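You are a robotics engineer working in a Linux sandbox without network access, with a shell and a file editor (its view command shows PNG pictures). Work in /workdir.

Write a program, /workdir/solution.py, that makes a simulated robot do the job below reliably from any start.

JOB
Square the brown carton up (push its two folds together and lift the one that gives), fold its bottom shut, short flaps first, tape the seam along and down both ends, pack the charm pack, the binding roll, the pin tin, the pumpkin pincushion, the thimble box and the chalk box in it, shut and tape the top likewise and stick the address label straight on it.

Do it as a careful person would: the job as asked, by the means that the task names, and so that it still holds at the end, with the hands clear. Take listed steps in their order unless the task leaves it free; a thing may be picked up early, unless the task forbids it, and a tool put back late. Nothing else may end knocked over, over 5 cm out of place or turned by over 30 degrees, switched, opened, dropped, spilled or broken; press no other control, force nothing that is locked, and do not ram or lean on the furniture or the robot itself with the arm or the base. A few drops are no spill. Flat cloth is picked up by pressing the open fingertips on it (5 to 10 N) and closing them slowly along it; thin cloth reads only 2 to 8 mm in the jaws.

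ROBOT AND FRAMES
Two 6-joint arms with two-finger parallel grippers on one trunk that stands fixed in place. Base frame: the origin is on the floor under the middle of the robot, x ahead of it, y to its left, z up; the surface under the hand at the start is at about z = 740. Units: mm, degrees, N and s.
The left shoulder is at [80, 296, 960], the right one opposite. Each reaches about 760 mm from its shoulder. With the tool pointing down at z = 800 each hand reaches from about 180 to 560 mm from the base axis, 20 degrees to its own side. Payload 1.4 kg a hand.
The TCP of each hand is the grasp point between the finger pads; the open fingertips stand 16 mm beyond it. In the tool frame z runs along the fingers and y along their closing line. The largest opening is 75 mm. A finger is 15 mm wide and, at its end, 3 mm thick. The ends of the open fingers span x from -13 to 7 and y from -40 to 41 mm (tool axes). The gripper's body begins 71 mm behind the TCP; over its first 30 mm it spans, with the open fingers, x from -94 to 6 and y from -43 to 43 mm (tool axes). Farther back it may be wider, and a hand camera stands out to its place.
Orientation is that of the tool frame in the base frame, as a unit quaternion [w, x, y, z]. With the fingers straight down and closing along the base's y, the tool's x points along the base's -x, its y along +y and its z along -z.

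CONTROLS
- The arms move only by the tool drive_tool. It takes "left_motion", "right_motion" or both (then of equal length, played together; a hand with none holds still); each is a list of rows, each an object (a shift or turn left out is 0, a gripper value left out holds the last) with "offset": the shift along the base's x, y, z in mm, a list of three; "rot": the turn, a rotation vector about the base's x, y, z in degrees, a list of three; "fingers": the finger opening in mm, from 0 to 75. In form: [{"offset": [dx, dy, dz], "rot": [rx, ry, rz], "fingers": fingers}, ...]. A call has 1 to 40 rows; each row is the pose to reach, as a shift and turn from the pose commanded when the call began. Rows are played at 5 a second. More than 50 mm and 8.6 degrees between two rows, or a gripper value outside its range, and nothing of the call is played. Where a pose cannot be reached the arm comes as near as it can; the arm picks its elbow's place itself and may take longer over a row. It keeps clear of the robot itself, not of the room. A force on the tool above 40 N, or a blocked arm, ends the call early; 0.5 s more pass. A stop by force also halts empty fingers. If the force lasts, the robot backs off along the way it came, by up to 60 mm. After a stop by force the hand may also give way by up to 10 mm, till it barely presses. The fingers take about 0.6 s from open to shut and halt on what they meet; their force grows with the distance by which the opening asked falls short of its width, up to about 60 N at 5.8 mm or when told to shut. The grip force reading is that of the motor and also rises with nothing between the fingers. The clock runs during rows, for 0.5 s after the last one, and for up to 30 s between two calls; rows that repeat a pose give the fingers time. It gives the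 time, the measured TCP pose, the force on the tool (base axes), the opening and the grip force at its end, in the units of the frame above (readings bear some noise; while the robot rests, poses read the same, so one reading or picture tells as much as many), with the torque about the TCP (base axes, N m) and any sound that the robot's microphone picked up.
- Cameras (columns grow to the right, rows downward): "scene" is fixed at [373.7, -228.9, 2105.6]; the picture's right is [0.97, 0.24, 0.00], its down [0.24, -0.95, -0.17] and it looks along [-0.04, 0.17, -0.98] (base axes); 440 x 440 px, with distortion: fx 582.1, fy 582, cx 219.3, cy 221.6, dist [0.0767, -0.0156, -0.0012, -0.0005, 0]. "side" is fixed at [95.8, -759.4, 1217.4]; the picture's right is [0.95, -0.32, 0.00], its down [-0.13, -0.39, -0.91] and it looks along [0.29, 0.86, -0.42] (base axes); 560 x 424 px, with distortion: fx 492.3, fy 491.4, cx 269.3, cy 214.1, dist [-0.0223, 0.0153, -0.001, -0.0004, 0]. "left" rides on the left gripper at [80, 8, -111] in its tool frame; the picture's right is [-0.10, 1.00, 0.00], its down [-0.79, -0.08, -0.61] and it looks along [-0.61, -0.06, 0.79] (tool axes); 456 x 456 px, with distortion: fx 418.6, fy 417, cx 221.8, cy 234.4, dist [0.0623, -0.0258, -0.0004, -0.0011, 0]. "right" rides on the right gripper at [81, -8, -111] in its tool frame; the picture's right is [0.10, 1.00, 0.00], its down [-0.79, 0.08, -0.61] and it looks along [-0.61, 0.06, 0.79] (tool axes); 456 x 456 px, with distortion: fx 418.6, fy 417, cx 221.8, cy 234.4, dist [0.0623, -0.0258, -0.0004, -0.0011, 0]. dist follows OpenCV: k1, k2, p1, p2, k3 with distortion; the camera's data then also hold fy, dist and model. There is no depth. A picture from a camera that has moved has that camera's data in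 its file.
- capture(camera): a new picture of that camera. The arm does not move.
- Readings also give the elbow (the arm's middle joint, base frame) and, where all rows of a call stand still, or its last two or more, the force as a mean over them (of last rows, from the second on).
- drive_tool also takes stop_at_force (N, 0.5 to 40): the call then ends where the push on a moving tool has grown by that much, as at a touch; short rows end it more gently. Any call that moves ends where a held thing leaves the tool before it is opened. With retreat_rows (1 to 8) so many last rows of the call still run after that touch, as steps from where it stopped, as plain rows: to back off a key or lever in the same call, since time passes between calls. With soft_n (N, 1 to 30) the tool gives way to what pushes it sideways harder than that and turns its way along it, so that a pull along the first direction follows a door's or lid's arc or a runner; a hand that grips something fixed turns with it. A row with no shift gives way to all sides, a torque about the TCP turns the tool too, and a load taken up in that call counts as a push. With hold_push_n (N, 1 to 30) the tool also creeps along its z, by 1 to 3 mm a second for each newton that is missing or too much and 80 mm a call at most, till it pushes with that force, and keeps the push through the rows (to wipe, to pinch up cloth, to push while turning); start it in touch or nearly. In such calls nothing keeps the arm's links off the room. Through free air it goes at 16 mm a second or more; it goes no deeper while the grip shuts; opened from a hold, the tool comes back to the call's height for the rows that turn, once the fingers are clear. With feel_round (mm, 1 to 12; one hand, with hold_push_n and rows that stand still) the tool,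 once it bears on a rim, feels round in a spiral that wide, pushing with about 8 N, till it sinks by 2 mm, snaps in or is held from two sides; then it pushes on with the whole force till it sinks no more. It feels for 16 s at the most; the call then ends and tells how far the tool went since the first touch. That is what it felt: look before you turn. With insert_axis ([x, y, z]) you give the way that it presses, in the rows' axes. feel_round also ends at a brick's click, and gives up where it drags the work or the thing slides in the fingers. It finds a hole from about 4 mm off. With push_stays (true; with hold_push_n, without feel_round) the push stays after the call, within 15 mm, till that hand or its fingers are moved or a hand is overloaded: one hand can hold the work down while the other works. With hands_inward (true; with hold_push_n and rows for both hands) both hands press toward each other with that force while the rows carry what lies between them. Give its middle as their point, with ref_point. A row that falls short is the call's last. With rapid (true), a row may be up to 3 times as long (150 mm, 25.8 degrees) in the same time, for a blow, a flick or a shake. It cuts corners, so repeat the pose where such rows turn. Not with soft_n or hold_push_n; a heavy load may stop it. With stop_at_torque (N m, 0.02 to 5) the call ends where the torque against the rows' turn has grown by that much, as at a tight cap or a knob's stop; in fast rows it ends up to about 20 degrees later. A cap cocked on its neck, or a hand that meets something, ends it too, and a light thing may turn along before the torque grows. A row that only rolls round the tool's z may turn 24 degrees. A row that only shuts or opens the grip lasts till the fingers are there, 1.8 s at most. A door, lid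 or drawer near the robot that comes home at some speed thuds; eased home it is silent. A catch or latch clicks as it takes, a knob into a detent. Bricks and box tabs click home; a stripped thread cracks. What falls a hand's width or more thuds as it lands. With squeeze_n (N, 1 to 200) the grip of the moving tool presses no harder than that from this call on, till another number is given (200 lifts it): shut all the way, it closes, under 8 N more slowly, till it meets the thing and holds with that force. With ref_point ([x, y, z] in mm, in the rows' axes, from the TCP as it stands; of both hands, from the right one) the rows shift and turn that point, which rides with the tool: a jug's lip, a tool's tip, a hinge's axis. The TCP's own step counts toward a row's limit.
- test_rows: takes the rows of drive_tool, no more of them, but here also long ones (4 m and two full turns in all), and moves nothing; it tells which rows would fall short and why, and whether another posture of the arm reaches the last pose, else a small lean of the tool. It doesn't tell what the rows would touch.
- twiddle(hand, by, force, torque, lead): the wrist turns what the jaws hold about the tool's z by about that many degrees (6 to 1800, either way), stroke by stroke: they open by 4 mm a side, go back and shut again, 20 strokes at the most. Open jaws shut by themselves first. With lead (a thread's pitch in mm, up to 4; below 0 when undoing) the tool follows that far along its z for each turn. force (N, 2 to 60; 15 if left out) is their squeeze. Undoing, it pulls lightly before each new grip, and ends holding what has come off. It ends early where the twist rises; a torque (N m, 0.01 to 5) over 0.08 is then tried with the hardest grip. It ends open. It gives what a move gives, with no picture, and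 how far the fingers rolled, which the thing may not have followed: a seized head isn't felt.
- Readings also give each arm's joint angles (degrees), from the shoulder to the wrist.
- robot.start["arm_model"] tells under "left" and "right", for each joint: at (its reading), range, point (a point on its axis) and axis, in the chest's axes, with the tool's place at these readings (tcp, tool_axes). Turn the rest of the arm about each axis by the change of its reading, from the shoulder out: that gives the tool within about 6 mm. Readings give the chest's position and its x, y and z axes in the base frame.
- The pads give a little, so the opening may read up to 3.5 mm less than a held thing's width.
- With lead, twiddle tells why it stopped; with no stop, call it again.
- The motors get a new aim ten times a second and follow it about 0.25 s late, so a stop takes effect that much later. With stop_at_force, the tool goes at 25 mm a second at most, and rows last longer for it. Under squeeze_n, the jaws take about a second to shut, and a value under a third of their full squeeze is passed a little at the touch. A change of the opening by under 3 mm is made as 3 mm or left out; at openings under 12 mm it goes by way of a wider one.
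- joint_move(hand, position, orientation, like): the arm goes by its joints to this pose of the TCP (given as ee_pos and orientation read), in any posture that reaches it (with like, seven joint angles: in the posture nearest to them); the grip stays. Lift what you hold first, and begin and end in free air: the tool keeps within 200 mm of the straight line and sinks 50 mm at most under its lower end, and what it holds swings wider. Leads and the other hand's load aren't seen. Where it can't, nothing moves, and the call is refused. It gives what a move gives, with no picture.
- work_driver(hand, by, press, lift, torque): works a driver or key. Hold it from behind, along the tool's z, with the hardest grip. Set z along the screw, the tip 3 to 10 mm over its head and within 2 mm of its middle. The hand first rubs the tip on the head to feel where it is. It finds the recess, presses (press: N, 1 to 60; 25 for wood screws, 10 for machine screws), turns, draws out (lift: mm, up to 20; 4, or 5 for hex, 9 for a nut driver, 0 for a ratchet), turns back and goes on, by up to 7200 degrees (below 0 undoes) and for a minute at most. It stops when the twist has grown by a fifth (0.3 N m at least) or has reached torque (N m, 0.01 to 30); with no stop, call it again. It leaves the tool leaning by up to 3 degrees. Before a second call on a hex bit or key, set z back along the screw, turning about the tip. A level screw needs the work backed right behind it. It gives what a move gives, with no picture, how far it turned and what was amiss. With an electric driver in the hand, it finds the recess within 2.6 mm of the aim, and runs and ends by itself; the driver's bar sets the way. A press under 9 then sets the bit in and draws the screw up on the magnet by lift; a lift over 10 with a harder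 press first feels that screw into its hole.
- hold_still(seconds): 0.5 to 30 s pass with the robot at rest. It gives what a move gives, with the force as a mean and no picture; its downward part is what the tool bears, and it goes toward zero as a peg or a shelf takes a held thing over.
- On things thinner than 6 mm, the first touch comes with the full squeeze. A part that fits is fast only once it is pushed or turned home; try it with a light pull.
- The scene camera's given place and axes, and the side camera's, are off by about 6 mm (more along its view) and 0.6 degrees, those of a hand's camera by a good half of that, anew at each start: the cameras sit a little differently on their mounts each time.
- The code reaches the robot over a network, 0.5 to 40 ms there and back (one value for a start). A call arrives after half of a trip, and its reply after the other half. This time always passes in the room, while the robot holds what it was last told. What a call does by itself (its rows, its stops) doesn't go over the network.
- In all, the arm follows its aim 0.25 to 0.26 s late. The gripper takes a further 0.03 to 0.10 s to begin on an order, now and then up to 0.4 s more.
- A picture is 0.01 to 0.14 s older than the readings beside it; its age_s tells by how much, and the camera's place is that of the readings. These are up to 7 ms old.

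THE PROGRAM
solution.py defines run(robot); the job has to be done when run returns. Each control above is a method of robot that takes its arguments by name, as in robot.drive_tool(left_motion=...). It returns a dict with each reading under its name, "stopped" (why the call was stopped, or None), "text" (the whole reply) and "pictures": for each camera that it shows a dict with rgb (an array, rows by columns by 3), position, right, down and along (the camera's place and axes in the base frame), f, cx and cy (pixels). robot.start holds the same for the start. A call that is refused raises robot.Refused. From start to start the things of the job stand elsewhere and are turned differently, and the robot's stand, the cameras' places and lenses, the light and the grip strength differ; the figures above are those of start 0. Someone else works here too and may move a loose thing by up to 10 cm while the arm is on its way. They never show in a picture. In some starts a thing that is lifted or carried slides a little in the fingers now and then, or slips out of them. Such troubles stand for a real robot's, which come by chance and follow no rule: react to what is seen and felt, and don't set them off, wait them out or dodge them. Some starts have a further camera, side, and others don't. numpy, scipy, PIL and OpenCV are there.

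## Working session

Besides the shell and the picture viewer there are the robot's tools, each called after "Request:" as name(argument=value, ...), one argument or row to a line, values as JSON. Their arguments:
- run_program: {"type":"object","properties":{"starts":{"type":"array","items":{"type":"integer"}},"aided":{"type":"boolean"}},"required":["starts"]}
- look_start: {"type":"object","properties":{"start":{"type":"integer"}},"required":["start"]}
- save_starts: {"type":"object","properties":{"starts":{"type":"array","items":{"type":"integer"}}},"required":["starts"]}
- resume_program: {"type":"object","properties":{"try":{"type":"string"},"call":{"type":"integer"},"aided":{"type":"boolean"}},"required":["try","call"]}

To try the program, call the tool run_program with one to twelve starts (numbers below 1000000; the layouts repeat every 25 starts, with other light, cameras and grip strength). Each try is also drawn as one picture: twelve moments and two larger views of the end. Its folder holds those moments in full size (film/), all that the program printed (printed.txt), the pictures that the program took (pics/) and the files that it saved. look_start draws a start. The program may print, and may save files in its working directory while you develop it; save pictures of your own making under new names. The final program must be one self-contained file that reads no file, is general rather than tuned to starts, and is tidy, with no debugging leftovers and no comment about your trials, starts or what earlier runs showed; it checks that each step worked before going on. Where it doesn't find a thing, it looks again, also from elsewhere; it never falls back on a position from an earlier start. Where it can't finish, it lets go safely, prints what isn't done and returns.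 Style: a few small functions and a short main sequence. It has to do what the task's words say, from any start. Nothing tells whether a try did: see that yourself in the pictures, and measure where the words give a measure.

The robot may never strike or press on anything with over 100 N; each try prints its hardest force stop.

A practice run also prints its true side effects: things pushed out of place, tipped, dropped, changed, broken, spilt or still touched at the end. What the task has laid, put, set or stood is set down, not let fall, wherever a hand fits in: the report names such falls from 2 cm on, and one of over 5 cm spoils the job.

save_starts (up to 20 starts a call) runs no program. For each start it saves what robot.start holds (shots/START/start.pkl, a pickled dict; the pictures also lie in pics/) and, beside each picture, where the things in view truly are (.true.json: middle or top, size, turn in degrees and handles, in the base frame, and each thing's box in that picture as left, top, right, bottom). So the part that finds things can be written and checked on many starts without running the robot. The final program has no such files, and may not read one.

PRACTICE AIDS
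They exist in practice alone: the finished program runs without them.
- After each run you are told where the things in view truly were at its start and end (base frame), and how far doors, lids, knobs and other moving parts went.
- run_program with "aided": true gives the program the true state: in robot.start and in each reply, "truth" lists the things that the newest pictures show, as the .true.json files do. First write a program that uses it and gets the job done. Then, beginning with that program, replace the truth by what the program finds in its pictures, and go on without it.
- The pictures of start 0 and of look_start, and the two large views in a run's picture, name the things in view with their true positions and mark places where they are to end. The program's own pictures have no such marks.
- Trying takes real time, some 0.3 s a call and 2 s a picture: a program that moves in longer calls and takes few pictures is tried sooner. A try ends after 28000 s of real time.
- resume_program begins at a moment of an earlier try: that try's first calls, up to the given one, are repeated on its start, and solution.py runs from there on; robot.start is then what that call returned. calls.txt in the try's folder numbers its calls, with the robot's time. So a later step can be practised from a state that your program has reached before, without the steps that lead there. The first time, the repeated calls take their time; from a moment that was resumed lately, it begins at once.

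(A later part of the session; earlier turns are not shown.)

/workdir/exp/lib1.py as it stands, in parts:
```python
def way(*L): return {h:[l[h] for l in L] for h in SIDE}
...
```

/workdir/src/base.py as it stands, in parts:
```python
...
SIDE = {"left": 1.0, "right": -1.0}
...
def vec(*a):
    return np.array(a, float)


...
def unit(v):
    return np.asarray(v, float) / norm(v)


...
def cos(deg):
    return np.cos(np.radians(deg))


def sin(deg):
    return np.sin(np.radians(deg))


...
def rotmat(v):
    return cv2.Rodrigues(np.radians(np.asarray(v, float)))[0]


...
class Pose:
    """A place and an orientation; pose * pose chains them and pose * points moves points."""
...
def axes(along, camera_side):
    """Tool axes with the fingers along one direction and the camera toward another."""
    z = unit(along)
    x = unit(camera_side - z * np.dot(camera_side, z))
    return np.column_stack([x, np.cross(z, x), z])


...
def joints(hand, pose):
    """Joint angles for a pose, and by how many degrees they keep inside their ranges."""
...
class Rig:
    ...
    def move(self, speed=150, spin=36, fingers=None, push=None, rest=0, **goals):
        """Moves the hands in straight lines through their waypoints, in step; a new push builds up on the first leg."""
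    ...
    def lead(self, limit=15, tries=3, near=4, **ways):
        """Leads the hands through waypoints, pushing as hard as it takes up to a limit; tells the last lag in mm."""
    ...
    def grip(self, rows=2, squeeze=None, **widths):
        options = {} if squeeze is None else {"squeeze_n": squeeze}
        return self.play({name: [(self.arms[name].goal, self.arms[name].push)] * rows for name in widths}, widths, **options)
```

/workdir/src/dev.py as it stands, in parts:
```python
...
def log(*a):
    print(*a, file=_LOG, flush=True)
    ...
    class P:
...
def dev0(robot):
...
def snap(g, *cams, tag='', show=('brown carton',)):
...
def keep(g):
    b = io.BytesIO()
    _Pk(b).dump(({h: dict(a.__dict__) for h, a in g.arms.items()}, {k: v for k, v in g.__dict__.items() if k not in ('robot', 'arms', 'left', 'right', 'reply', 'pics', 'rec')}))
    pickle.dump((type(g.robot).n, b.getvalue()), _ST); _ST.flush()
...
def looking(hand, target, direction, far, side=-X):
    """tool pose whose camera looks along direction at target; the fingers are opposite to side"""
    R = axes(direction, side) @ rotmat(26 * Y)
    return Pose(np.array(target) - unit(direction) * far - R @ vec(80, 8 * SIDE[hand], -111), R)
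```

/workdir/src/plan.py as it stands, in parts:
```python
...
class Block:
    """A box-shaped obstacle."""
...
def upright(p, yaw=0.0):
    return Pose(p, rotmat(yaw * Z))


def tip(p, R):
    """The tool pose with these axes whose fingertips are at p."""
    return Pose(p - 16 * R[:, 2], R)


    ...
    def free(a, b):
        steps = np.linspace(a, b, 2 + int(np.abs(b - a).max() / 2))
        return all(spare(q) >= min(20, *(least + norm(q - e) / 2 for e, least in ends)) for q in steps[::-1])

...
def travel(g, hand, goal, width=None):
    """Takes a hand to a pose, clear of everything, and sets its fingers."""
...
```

```bash
cd /workdir; ./lg | cut -c1-170; ./crop '*side' 170 50 300 300 .9 5 1
```

```text
runs/051_start0/
#237 clamp l [289 12 891] e[2 0 0] F[-2 7 0] w0 | r [364 -209 893] e[-2 2 2] F[4 -7 0] w0 carton[ 296 -111  862] y-68 t90 BB=90 FB=90
#239 up l [303 19 930] e[1 1 -6] F[-3 7 -2] w0 | r [378 -203 935] e[-3 2 -1] F[3 -7 -1] w0 carton[ 304 -106  923] y-68 t124 LB=89 RB=89
#241 over l [358 37 914] e[7 -1 12] F[-3 9 2] w1 | r [432 -184 910] e[2 0 8] F[4 -8 0] w0 carton[364 -87 922] y-68 t141
#243 down l [355 39 859] e[4 0 2] F[-4 9 1] w0 | r [429 -183 862] e[-2 2 4] F[2 -7 1] w0 carton[379 -78 888] y-68 t179
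#247 clamp l [285 10 856] e[4 0 0] F[-3 6 1] w0 | r [356 -210 859] e[-5 3 3] F[4 -8 -1] w0 carton[382 -79 886] y-70 t180 LT=3 RT=7
#249 up l [280 -7 925] e[16 -11 16] F[2 0 1] w1 | r [325 -202 917] e[-19 17 9] F[2 -1 -1] w0 carton[414 -81 885] y-72 t180
#251 over l [329 11 896] e[15 -12 18] F[-1 0 0] w1 | r [370 -177 898] e[-23 23 20] F[-1 -1 3] w0 carton[420 -77 885] y-72 t180 FB=90 FT=2
#253 down l [329 8 892] e[16 -16 39] F[-3 6 7] w0 | r [373 -175 895] e[-20 25 42] F[-2 -2 8] w0 carton[422 -79 885] y-71 t180 FT=4
#256 off l [297 59 853] e[-2 -2 0] F[0 0 0] w1 | r [406 -221 895] e[-2 16 42] F[-4 2 9] w0 carton[ 439 -108  905] y-68 t167 FT=6 LT=-1
```

View /workdir/v/a.png

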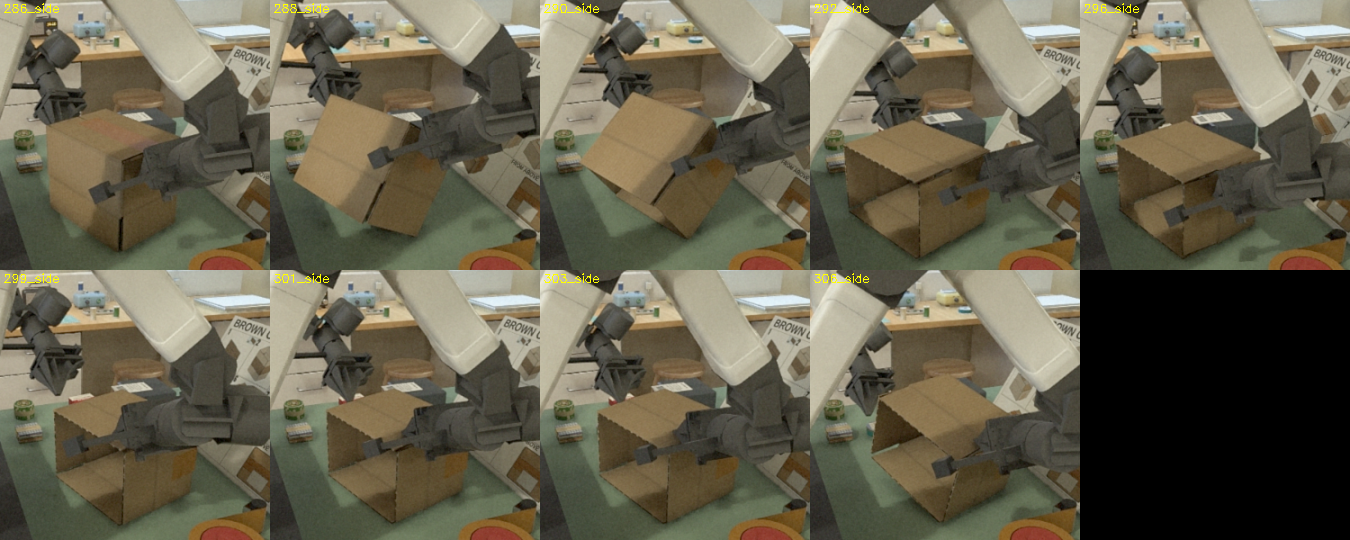

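```bash
cd /workdir
cat > exp/u6.py <<'E'
def run(robot):
    g = dev0(robot); B={h:g.arms[h].goal for h in SIDE}; P={h:g.arms[h].push for h in SIDE}
    N=vec(cos(22),sin(22),0); T=np.cross(Z,N)
    def at(x,z,out=0,a=0): return {h:tip(B[h]*vec(0,0,16)+((z-109)*Z+(x-33)*N-unit(P[h])*out),rotmat(a*T)@B[h].R) for h in SIDE}
    def st(tag): snap(g,'side',tag=tag)
    x,z,R,x1=-12,92,123,-50
    g.move(**at(33,109)); g.move(**way(at(33,109,10),at(x,z,10,-5),at(x,z,0,-5)),speed=50)
    g.move(**at(x,z,0,-5),push=P); st('clamp')
    g.move(**at(x1,R+12,0,-5),push=P,speed=25,rest=2); st('up')
    g.move(**at(x1,R+12,0,30),push=P,spin=15,rest=2); st('turned')
    g.move(**way(at(x1+10,R-3,0,30),at(x1+25,R*.9,0,30),at(x1+35,R*.8,0,30)),push=P,speed=25); st('over')
    g.move(**at(x1+35,80,0,30),push=P,speed=25); st('down')
    g.move(**at(x1+35,80,0,30)); g.move(**at(x1+35,80,40,30)); st('off')
    keep(g)
E
./mk exp/lib1.py exp/u6.py @051:243
```

```text
runs/051_start0
```

Request:
resume_program(
  try="051_start0",
  call=243,
  aided=true,
)

```text
start 0: the program ran to its end; ended at 485 s after 15 calls; force stops 0; side effects: order pins is still touched; picture: runs/052_start0/film.png
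truly, at the start (base frame, mm): brown carton middle [348.0, -25.0, 742.0], turned -90.0 degrees; charm pack middle [253.0, 155.0, 752.0], turned -90.0 degrees; brown carton inside top [303.0, -25.0, 813.0], turned -90.0 degrees; binding roll middle [266.0, 282.0, 759.0], turned 173.0 degrees; pin tin middle [343.0, 155.0, 750.0], turned -90.0 degrees; pumpkin pincushion middle [458.0, 222.0, 756.0], turned -61.0 degrees; thimble box middle [541.0, 300.0, 756.0], turned -100.0 degrees; chalk box middle [433.0, 312.0, 750.0], turned -172.0 degrees; address label middle [531.0, 205.0, 815.0], turned -90.0 degrees; brown carton left bottom flap middle [266.0, 5.0, 748.0], turned to 0.0 degrees (shut 90.0, open 0.0); brown carton front bottom flap middle [262.0, -25.0, 742.0], turned to 0.0 degrees (shut 90.0, open 0.0); brown carton left wall middle [348.0, 5.0, 748.0], turned to 2.0 degrees (shut 90.0, open 0.0); brown carton back bottom flap middle [262.0, -165.0, 751.0], turned to 0.0 degrees (shut 90.0, open 0.0); brown carton left top flap middle [430.0, 5.0, 748.0], turned to 0.0 degrees (shut 90.0, open 0.0); brown carton back wall middle [348.0, -165.0, 751.0], turned to 178.0 degrees (shut 90.0, open 0.0); brown carton front top flap middle [434.0, -25.0, 742.0], turned to 0.0 degrees (shut 90.0, open 0.0)
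truly, at the end (base frame, mm): brown carton middle [402.0, -71.0, 792.0], turned -69.0 degrees; charm pack middle [253.0, 161.0, 752.0], turned -90.0 degrees; brown carton inside top [335.0, -97.0, 748.0], turned -69.0 degrees; binding roll middle [266.0, 282.0, 759.0], turned 173.0 degrees; pumpkin pincushion middle [458.0, 222.0, 756.0], turned -61.0 degrees; thimble box middle [541.0, 300.0, 756.0], turned -100.0 degrees; chalk box middle [433.0, 312.0, 750.0], turned -172.0 degrees; address label middle [531.0, 205.0, 815.0], turned -90.0 degrees; brown carton left wall middle [298.0, -3.0, 792.0], turned to 89.6 degrees (shut 90.0, open 0.0); brown carton right wall middle [372.0, -192.0, 792.0], turned to 89.6 degrees (shut 90.0, open 0.0); brown carton right top flap middle [372.0, -192.0, 875.0], turned to 0.3 degrees (shut 90.0, open 0.0); brown carton left top flap middle [298.0, -2.0, 875.0], turned to -0.5 degrees (shut 90.0, open 0.0); brown carton left bottom flap middle [311.0, -36.0, 746.0], turned to 89.9 degrees (shut 90.0, open 0.0); brown carton right bottom flap middle [359.0, -159.0, 746.0], turned to 89.9 degrees (shut 90.0, open 0.0); red tape gun middle [425.0, -395.0, 770.0], turned 62.0 degrees; brown carton front top flap middle [402.0, -71.0, 879.0], turned to -0.0 degrees (shut 90.0, open 0.0)
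truly, parts that move: brown carton left bottom flap turns from 90 (shut) to 0 (open) degrees: 0 at the start, 0 to 90 on the way, 89.9 at the end; brown carton front bottom flap turns from 90 (shut) to 0 (open) degrees: 0 at the start, 0 to 90.3 on the way, 90.2 at the end; brown carton left wall turns from 90 (shut) to 0 (open) degrees: 2 at the start, 2 to 89.6 on the way, 89.6 at the end; brown carton back bottom flap turns from 90 (shut) to 0 (open) degrees: 0 at the start, 0 to 90 on the way, 90 at the end; brown carton left top flap turns from 90 (shut) to 0 (open) degrees: 0 at the start, -0.5 to 1.2 on the way, -0.5 at the end; brown carton back wall turns from 90 (shut) to 0 (open) degrees: 178 at the start, 90.4 to 178 on the way, 90.4 at the end; brown carton front top flap turns from 90 (shut) to 0 (open) degrees: 0 at the start, -0.1 to 0 on the way, -0 at the end; brown carton right wall turns from 90 (shut) to 0 (open) degrees: 89.6 at the start, 89.6 to 89.6 on the way, 89.6 at the end
```

```bash
cd /workdir; ./lg | cut -c1-170; ./crop '*side' 170 50 300 300 .7 6 1
```

```text
runs/052_start0/
#247 clamp l [309 21 840] e[1 0 0] F[-2 8 -2] w0 | r [385 -200 841] e[-3 2 1] F[1 -7 0] w0 carton[380 -78 886] y-69 t180 BW=90
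#249 up l [276 7 882] e[3 0 -2] F[-2 6 -1] w0 | r [351 -215 881] e[-1 2 -1] F[3 -7 -2] w0 carton[361 -86 910] y-69 t160
#251 turned l [279 8 876] e[1 -1 -5] F[-3 6 1] w0 | r [359 -212 890] e[1 2 4] F[3 -7 0] w0 carton[376 -79 874] y-68 t124
#253 over l [313 21 844] e[3 -1 -1] F[-4 8 1] w0 | r [390 -200 852] e[-1 1 3] F[2 -6 0] w0 carton[405 -71 812] y-69 t98
#255 down l [312 21 826] e[2 -1 0] F[-4 7 2] w0 | r [392 -200 838] e[1 1 7] F[6 -7 1] w0 carton[402 -71 792] y-69 t90
#258 off l [293 58 826] e[-1 -1 0] F[0 0 -1] w1 | r [406 -237 832] e[1 1 1] F[0 0 0] w0 
```

View /workdir/v/a.png

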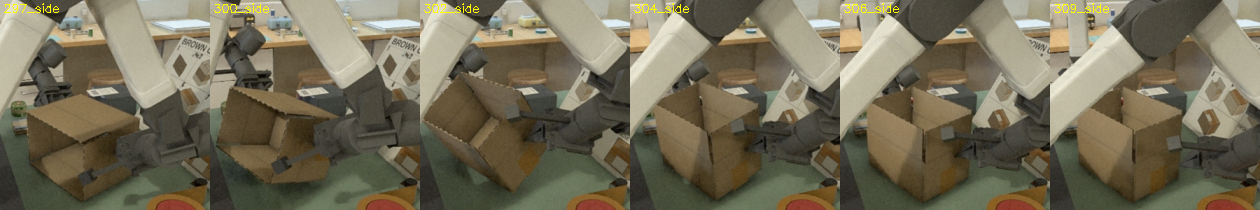

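```bash
cd /workdir
cat > exp/l1.py <<'E'
def run(robot):
    g = dev0(robot); rim=upright((363,-86,912),22); T=rim.R[:,1]
    L=upright((531,205,815),0); g.things['feeder']=[Block(L*Pose((37,0,-38)),(120,120,75))]
    def st(tag): snap(g,'left','right',tag=tag,show=('address label',))
    travel(g,'right',looking('right',L*vec(-30,0,0),vec(.25,1,-.55),330,-Z))
    H=tip(vec(-30,0,0),rotmat(12*Y)@axes(X,Y))
    log(joints('left',L*H))
    travel(g,'left',L*H+vec(-40,0,0),30); st('before')
    g.move(left=L*H,speed=40); g.lead(left=[L*H],near=1.5); g.grip(rows=4,left=0,squeeze=15); st('pinched')
    g.move(left=L*H+vec(-10,0,15),speed=20); st('peel')
    g.move(left=L*H+vec(-20,0,70),speed=30); st('up')
    M=rim*upright((-37,40,9),-90)
    travel(g,'right',looking('right',M.p,vec(.2,1,-.6),300,-Z))
    g.move(left=L*H+vec(-60,0,170)); travel(g,'left',M*H+50*Z); st('over')
    g.move(left=M*H,speed=30); st('down')
    g.grip(left=8); st('open')
    g.move(left=M*H+40*T,speed=30); st('out')
    keep(g)
E
./mk exp/lib1.py exp/l1.py @045:224
```

```text
runs/045_start0
```

Request:
resume_program(
  try="045_start0",
  call=224,
  aided=true,
)

```text
start 0: the program crashed; ended at 436 s after 1 calls; force stops 0; side effects: none; picture: runs/053_start0/film.png
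truly, at the start (base frame, mm): brown carton middle [348.0, -25.0, 742.0], turned -90.0 degrees; charm pack middle [253.0, 155.0, 752.0], turned -90.0 degrees; brown carton inside top [303.0, -25.0, 813.0], turned -90.0 degrees; binding roll middle [266.0, 282.0, 759.0], turned 173.0 degrees; pin tin middle [343.0, 155.0, 750.0], turned -90.0 degrees; pumpkin pincushion middle [458.0, 222.0, 756.0], turned -61.0 degrees; thimble box middle [541.0, 300.0, 756.0], turned -100.0 degrees; chalk box middle [433.0, 312.0, 750.0], turned -172.0 degrees; address label middle [531.0, 205.0, 815.0], turned -90.0 degrees; brown carton left bottom flap middle [266.0, 5.0, 748.0], turned to 0.0 degrees (shut 90.0, open 0.0); brown carton front bottom flap middle [262.0, -25.0, 742.0], turned to 0.0 degrees (shut 90.0, open 0.0); brown carton left wall middle [348.0, 5.0, 748.0], turned to 2.0 degrees (shut 90.0, open 0.0); brown carton back bottom flap middle [262.0, -165.0, 751.0], turned to 0.0 degrees (shut 90.0, open 0.0); brown carton left top flap middle [430.0, 5.0, 748.0], turned to 0.0 degrees (shut 90.0, open 0.0); brown carton back wall middle [348.0, -165.0, 751.0], turned to 178.0 degrees (shut 90.0, open 0.0); brown carton front top flap middle [434.0, -25.0, 742.0], turned to 0.0 degrees (shut 90.0, open 0.0)
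truly, at the end (base frame, mm): brown carton middle [296.0, -112.0, 861.0], turned -68.0 degrees; charm pack middle [253.0, 161.0, 752.0], turned -90.0 degrees; brown carton inside top [362.0, -85.0, 906.0], turned -68.0 degrees; binding roll middle [266.0, 282.0, 759.0], turned 173.0 degrees; pin tin middle [343.0, 155.0, 750.0], turned -90.0 degrees; pumpkin pincushion middle [458.0, 222.0, 756.0], turned -61.0 degrees; thimble box middle [541.0, 300.0, 756.0], turned -100.0 degrees; chalk box middle [433.0, 312.0, 750.0], turned -172.0 degrees; address label middle [531.0, 205.0, 815.0], turned -90.0 degrees; brown carton back wall middle [429.0, -58.0, 861.0], turned to 90.4 degrees (shut 90.0, open 0.0); brown carton back bottom flap middle [396.0, -72.0, 912.0], turned to 90.0 degrees (shut 90.0, open 0.0); brown carton left bottom flap middle [337.0, -24.0, 908.0], turned to 90.0 degrees (shut 90.0, open 0.0); brown carton left wall middle [324.0, 10.0, 861.0], turned to 89.6 degrees (shut 90.0, open 0.0); brown carton back top flap middle [428.0, -58.0, 775.0], turned to 1.2 degrees (shut 90.0, open 0.0); brown carton front bottom flap middle [329.0, -98.0, 912.0], turned to 90.3 degrees (shut 90.0, open 0.0); brown carton left top flap middle [324.0, 9.0, 779.0], turned to 1.2 degrees (shut 90.0, open 0.0)
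truly, parts that move: brown carton left bottom flap turns from 90 (shut) to 0 (open) degrees: 0 at the start, 0 to 90 on the way, 90 at the end; brown carton front bottom flap turns from 90 (shut) to 0 (open) degrees: 0 at the start, 0 to 90.3 on the way, 90.3 at the end; brown carton left wall turns from 90 (shut) to 0 (open) degrees: 2 at the start, 2 to 89.6 on the way, 89.6 at the end; brown carton back bottom flap turns from 90 (shut) to 0 (open) degrees: 0 at the start, 0 to 90 on the way, 90 at the end; brown carton left top flap turns from 90 (shut) to 0 (open) degrees: 0 at the start, 0 to 1.2 on the way, 1.2 at the end; brown carton back wall turns from 90 (shut) to 0 (open) degrees: 178 at the start, 90.4 to 178 on the way, 90.4 at the end; brown carton front top flap turns from 90 (shut) to 0 (open) degrees: 0 at the start, 0 to 0 on the way, 0 at the end; brown carton back top flap turns from 90 (shut) to 0 (open) degrees: 1.2 at the start, 1.2 to 1.2 on the way, 1.2 at the end
Traceback (most recent call last):
  File "solution.py", line 568, in run
    travel(g,'left',L*H+vec(-40,0,0),30); st('before')
    ~~~~~~^^^^^^^^^^^^^^^^^^^^^^^^^^^^^^
  File "solution.py", line 414, in travel
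    raise Failed(f"the {hand} hand cannot get to {np.round(goal.p)}")
<run_path>.Failed: the left hand cannot get to [445. 205. 818.]
```

```bash
cd /workdir; ./lg | sed 's/| r .* w[0-9]*//' | cut -c1-170; ./crop '*right' 0 0 456 456 .7 4 0
```

```text
runs/053_start0/
(array([ 27.9,  52. , 142.4, -90.9, 117.2, -83.7]), np.float64(-2.89171917132812))Traceback (most recent call last):
  File "/workdir/./crop", line 11, in <module>
    cv2.imwrite('v/a.png',np.vstack([np.hstack(o[i:i+c]) for i in range(0,len(o),c)]))
                          ~~~~~~~~~^^^^^^^^^^^^^^^^^^^^^^^^^^^^^^^^^^^^^^^^^^^^^^^^^^
    return _nx.concatenate(arrs, 0, dtype=dtype, casting=casting)
           ~~~~~~~~~~~~~~~^^^^^^^^^^^^^^^^^^^^^^^^^^^^^^^^^^^^^^^
ValueError: need at least one array to concatenate
```

View /workdir/v/a.png

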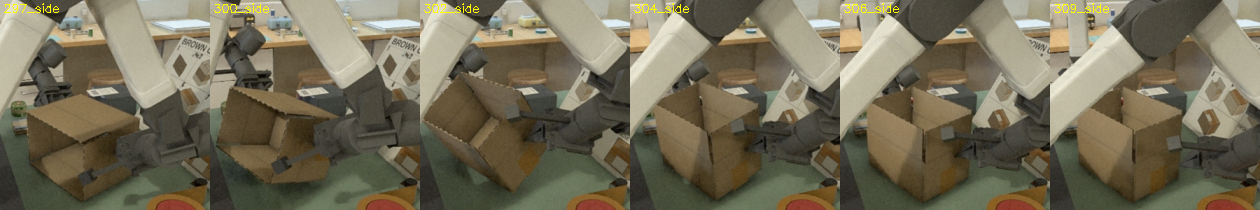

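```bash
cd /workdir; sed -i "s/^o=\[\]/o=[]; cv2.imwrite('v\/a.png',np.zeros((8,8,3),'uint8'))/" crop; sed -i 's/rotmat(12\*Y)@axes(X,Y)/rotmat(28*Y)@axes(X,-Y)/; s/L\*H+vec(-40,0,0),30)/L*H+vec(-30,0,8),30)/; s/(-37,40,9),-90)/(-37,40,9),-90)*Pose(R=rotmat(-5*Y))/' exp/l1.py; ./mk exp/lib1.py exp/l1.py @045:224
```

```text
runs/045_start0
```

Request:
resume_program(
  try="045_start0",
  call=224,
  aided=true,
)

```text
start 0: the program ran to its end; ended at 475 s after 32 calls; force stops 0; side effects: order label is still touched; order carton front bottom is still touched; picture: runs/054_start0/film.png
truly, at the start (base frame, mm): brown carton middle [348.0, -25.0, 742.0], turned -90.0 degrees; charm pack middle [253.0, 155.0, 752.0], turned -90.0 degrees; brown carton inside top [303.0, -25.0, 813.0], turned -90.0 degrees; binding roll middle [266.0, 282.0, 759.0], turned 173.0 degrees; pin tin middle [343.0, 155.0, 750.0], turned -90.0 degrees; pumpkin pincushion middle [458.0, 222.0, 756.0], turned -61.0 degrees; thimble box middle [541.0, 300.0, 756.0], turned -100.0 degrees; chalk box middle [433.0, 312.0, 750.0], turned -172.0 degrees; address label middle [531.0, 205.0, 815.0], turned -90.0 degrees; brown carton left bottom flap middle [266.0, 5.0, 748.0], turned to 0.0 degrees (shut 90.0, open 0.0); brown carton front bottom flap middle [262.0, -25.0, 742.0], turned to 0.0 degrees (shut 90.0, open 0.0); brown carton left wall middle [348.0, 5.0, 748.0], turned to 2.0 degrees (shut 90.0, open 0.0); brown carton back bottom flap middle [262.0, -165.0, 751.0], turned to 0.0 degrees (shut 90.0, open 0.0); brown carton left top flap middle [430.0, 5.0, 748.0], turned to 0.0 degrees (shut 90.0, open 0.0); brown carton back wall middle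 [348.0, -165.0, 751.0], turned to 178.0 degrees (shut 90.0, open 0.0); brown carton front top flap middle [434.0, -25.0, 742.0], turned to 0.0 degrees (shut 90.0, open 0.0)
truly, at the end (base frame, mm): brown carton middle [286.0, -88.0, 879.0], turned -68.0 degrees; charm pack middle [253.0, 161.0, 752.0], turned -90.0 degrees; brown carton inside top [349.0, -53.0, 922.0], turned -68.0 degrees; binding roll middle [266.0, 282.0, 759.0], turned 173.0 degrees; pin tin middle [343.0, 155.0, 750.0], turned -90.0 degrees; pumpkin pincushion middle [458.0, 222.0, 756.0], turned -61.0 degrees; thimble box middle [541.0, 300.0, 756.0], turned -100.0 degrees; chalk box middle [433.0, 312.0, 750.0], turned -172.0 degrees; address label middle [300.0, -29.0, 925.0], turned -158.0 degrees; brown carton left bottom flap middle [325.0, 7.0, 911.0], turned to 90.0 degrees (shut 90.0, open 0.0); brown carton left wall middle [315.0, 31.0, 858.0], turned to 89.6 degrees (shut 90.0, open 0.0); brown carton front bottom flap middle [315.0, -65.0, 928.0], turned to 90.3 degrees (shut 90.0, open 0.0); brown carton back bottom flap middle [383.0, -38.0, 928.0], turned to 90.0 degrees (shut 90.0, open 0.0); brown carton right bottom flap middle [374.0, -112.0, 938.0], turned to 90.0 degrees (shut 90.0, open 0.0); brown carton back wall middle [419.0, -34.0, 879.0], turned to 90.4 degrees (shut 90.0, open 0.0); brown carton left top flap middle [322.0, 15.0, 777.0], turned to 1.2 degrees (shut 90.0, open 0.0)
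truly, parts that move: brown carton left bottom flap turns from 90 (shut) to 0 (open) degrees: 0 at the start, 0 to 90 on the way, 90 at the end; brown carton front bottom flap turns from 90 (shut) to 0 (open) degrees: 0 at the start, 0 to 90.3 on the way, 90.3 at the end; brown carton left wall turns from 90 (shut) to 0 (open) degrees: 2 at the start, 2 to 89.6 on the way, 89.6 at the end; brown carton back bottom flap turns from 90 (shut) to 0 (open) degrees: 0 at the start, 0 to 90 on the way, 90 at the end; brown carton left top flap turns from 90 (shut) to 0 (open) degrees: 0 at the start, 0 to 1.2 on the way, 1.2 at the end; brown carton back wall turns from 90 (shut) to 0 (open) degrees: 178 at the start, 90.4 to 178 on the way, 90.4 at the end; brown carton front top flap turns from 90 (shut) to 0 (open) degrees: 0 at the start, -0.4 to 0.2 on the way, 0.2 at the end; brown carton back top flap turns from 90 (shut) to 0 (open) degrees: 1.2 at the start, 1.2 to 1.2 on the way, 1.2 at the end
```

```bash
cd /workdir; ./lg | sed 's/| r .* w[0-9]*//' | cut -c1-170; ./crop '*right' 0 0 456 456 .7 4 0
```

```text
runs/054_start0/
(array([ 10.3,  32.9, 148. , -62.5,  99.1,  94.9]), np.float64(23.113147724734617))
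#229 before l [457 205 830] e[0 0 0] F[0 0 2] w30  label[531 205 815] y-90 t0 RB=90
#236 pinched l [490 205 830] e[3 0 7] F[-1 0 0] w0  label[535 204 822] y-91 t0
#239 peel l [476 205 836] e[0 0 -1] F[0 0 -3] w0  label[521 207 825] y-90 t9
#242 up l [466 205 891] e[-1 0 -2] F[-1 0 0] w0  label[504 206 864] y-90 t35
#247 over l [297 -20 973] e[0 1 -2] F[1 0 0] w0  label[313 -56 946] y-158 t31 RW=89
#250 down l [298 -24 930] e[1 -2 6] F[0 0 2] w0  label[315 -65 920] y-158 t2
#253 open l [299 -25 932] e[2 -3 7] F[1 0 1] w8  label[315 -65 919] y-158 t0
#256 out l [284 11 933] e[2 -4 8] F[1 0 1] w8  label[300 -29 925] y-158 t12
```

View /workdir/v/a.png

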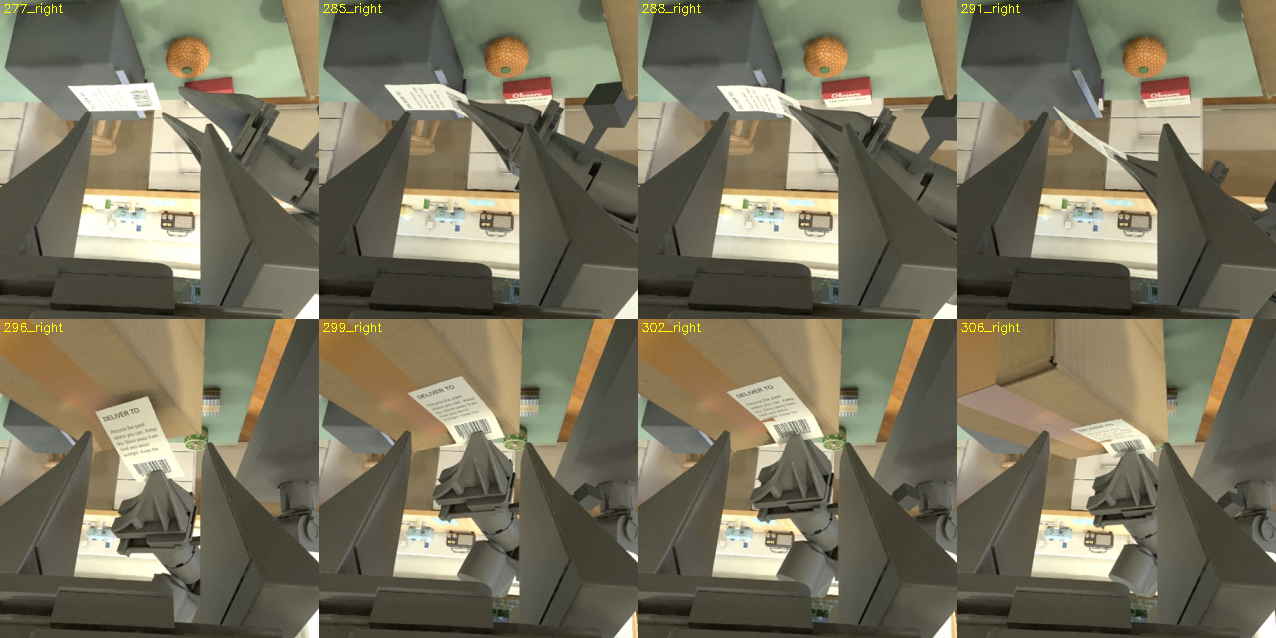

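```bash
cd /workdir; ls; ls src exp; wc -l src/* exp/*
```

```text
__pycache__
ba0.py
ba1.py
cam.py
crop
exp
grid.py
lay.py
lg
mk
mont.py
pics
pl1.py
pl2.py
pl3.py
runs
shots
show
solution.py
src
src_old
start0
tr.py
v
exp:
f1.py
f2.py
f3.py
f4.py
f5.py
f6.py
f7.py
f8.py
l1.py
lib1.py
shape.py
sq.py
t1.py
t2.py
t3.py
t4.py
t5.py
t6.py
t7.py
t8.py
t9.py
u1.py
u2.py
u3.py
u4.py
u5.py
u6.py

src:
base.py
dev.py
dev0.py
plan.py
  296 src/base.py
   84 src/dev.py
   52 src/dev0.py
  134 src/plan.py
   28 exp/f1.py
   33 exp/f2.py
   17 exp/f3.py
    9 exp/f4.py
    8 exp/f5.py
   40 exp/f6.py
   45 exp/f7.py
   25 exp/f8.py
   18 exp/l1.py
   46 exp/lib1.py
    9 exp/shape.py
   40 exp/sq.py
   27 exp/t1.py
   17 exp/t2.py
   14 exp/t3.py
   23 exp/t4.py
   28 exp/t5.py
   17 exp/t6.py
   14 exp/t7.py
   31 exp/t8.py
   25 exp/t9.py
   21 exp/u1.py
    9 exp/u2.py
   25 exp/u3.py
   19 exp/u4.py
   16 exp/u5.py
   14 exp/u6.py
 1184 total
```

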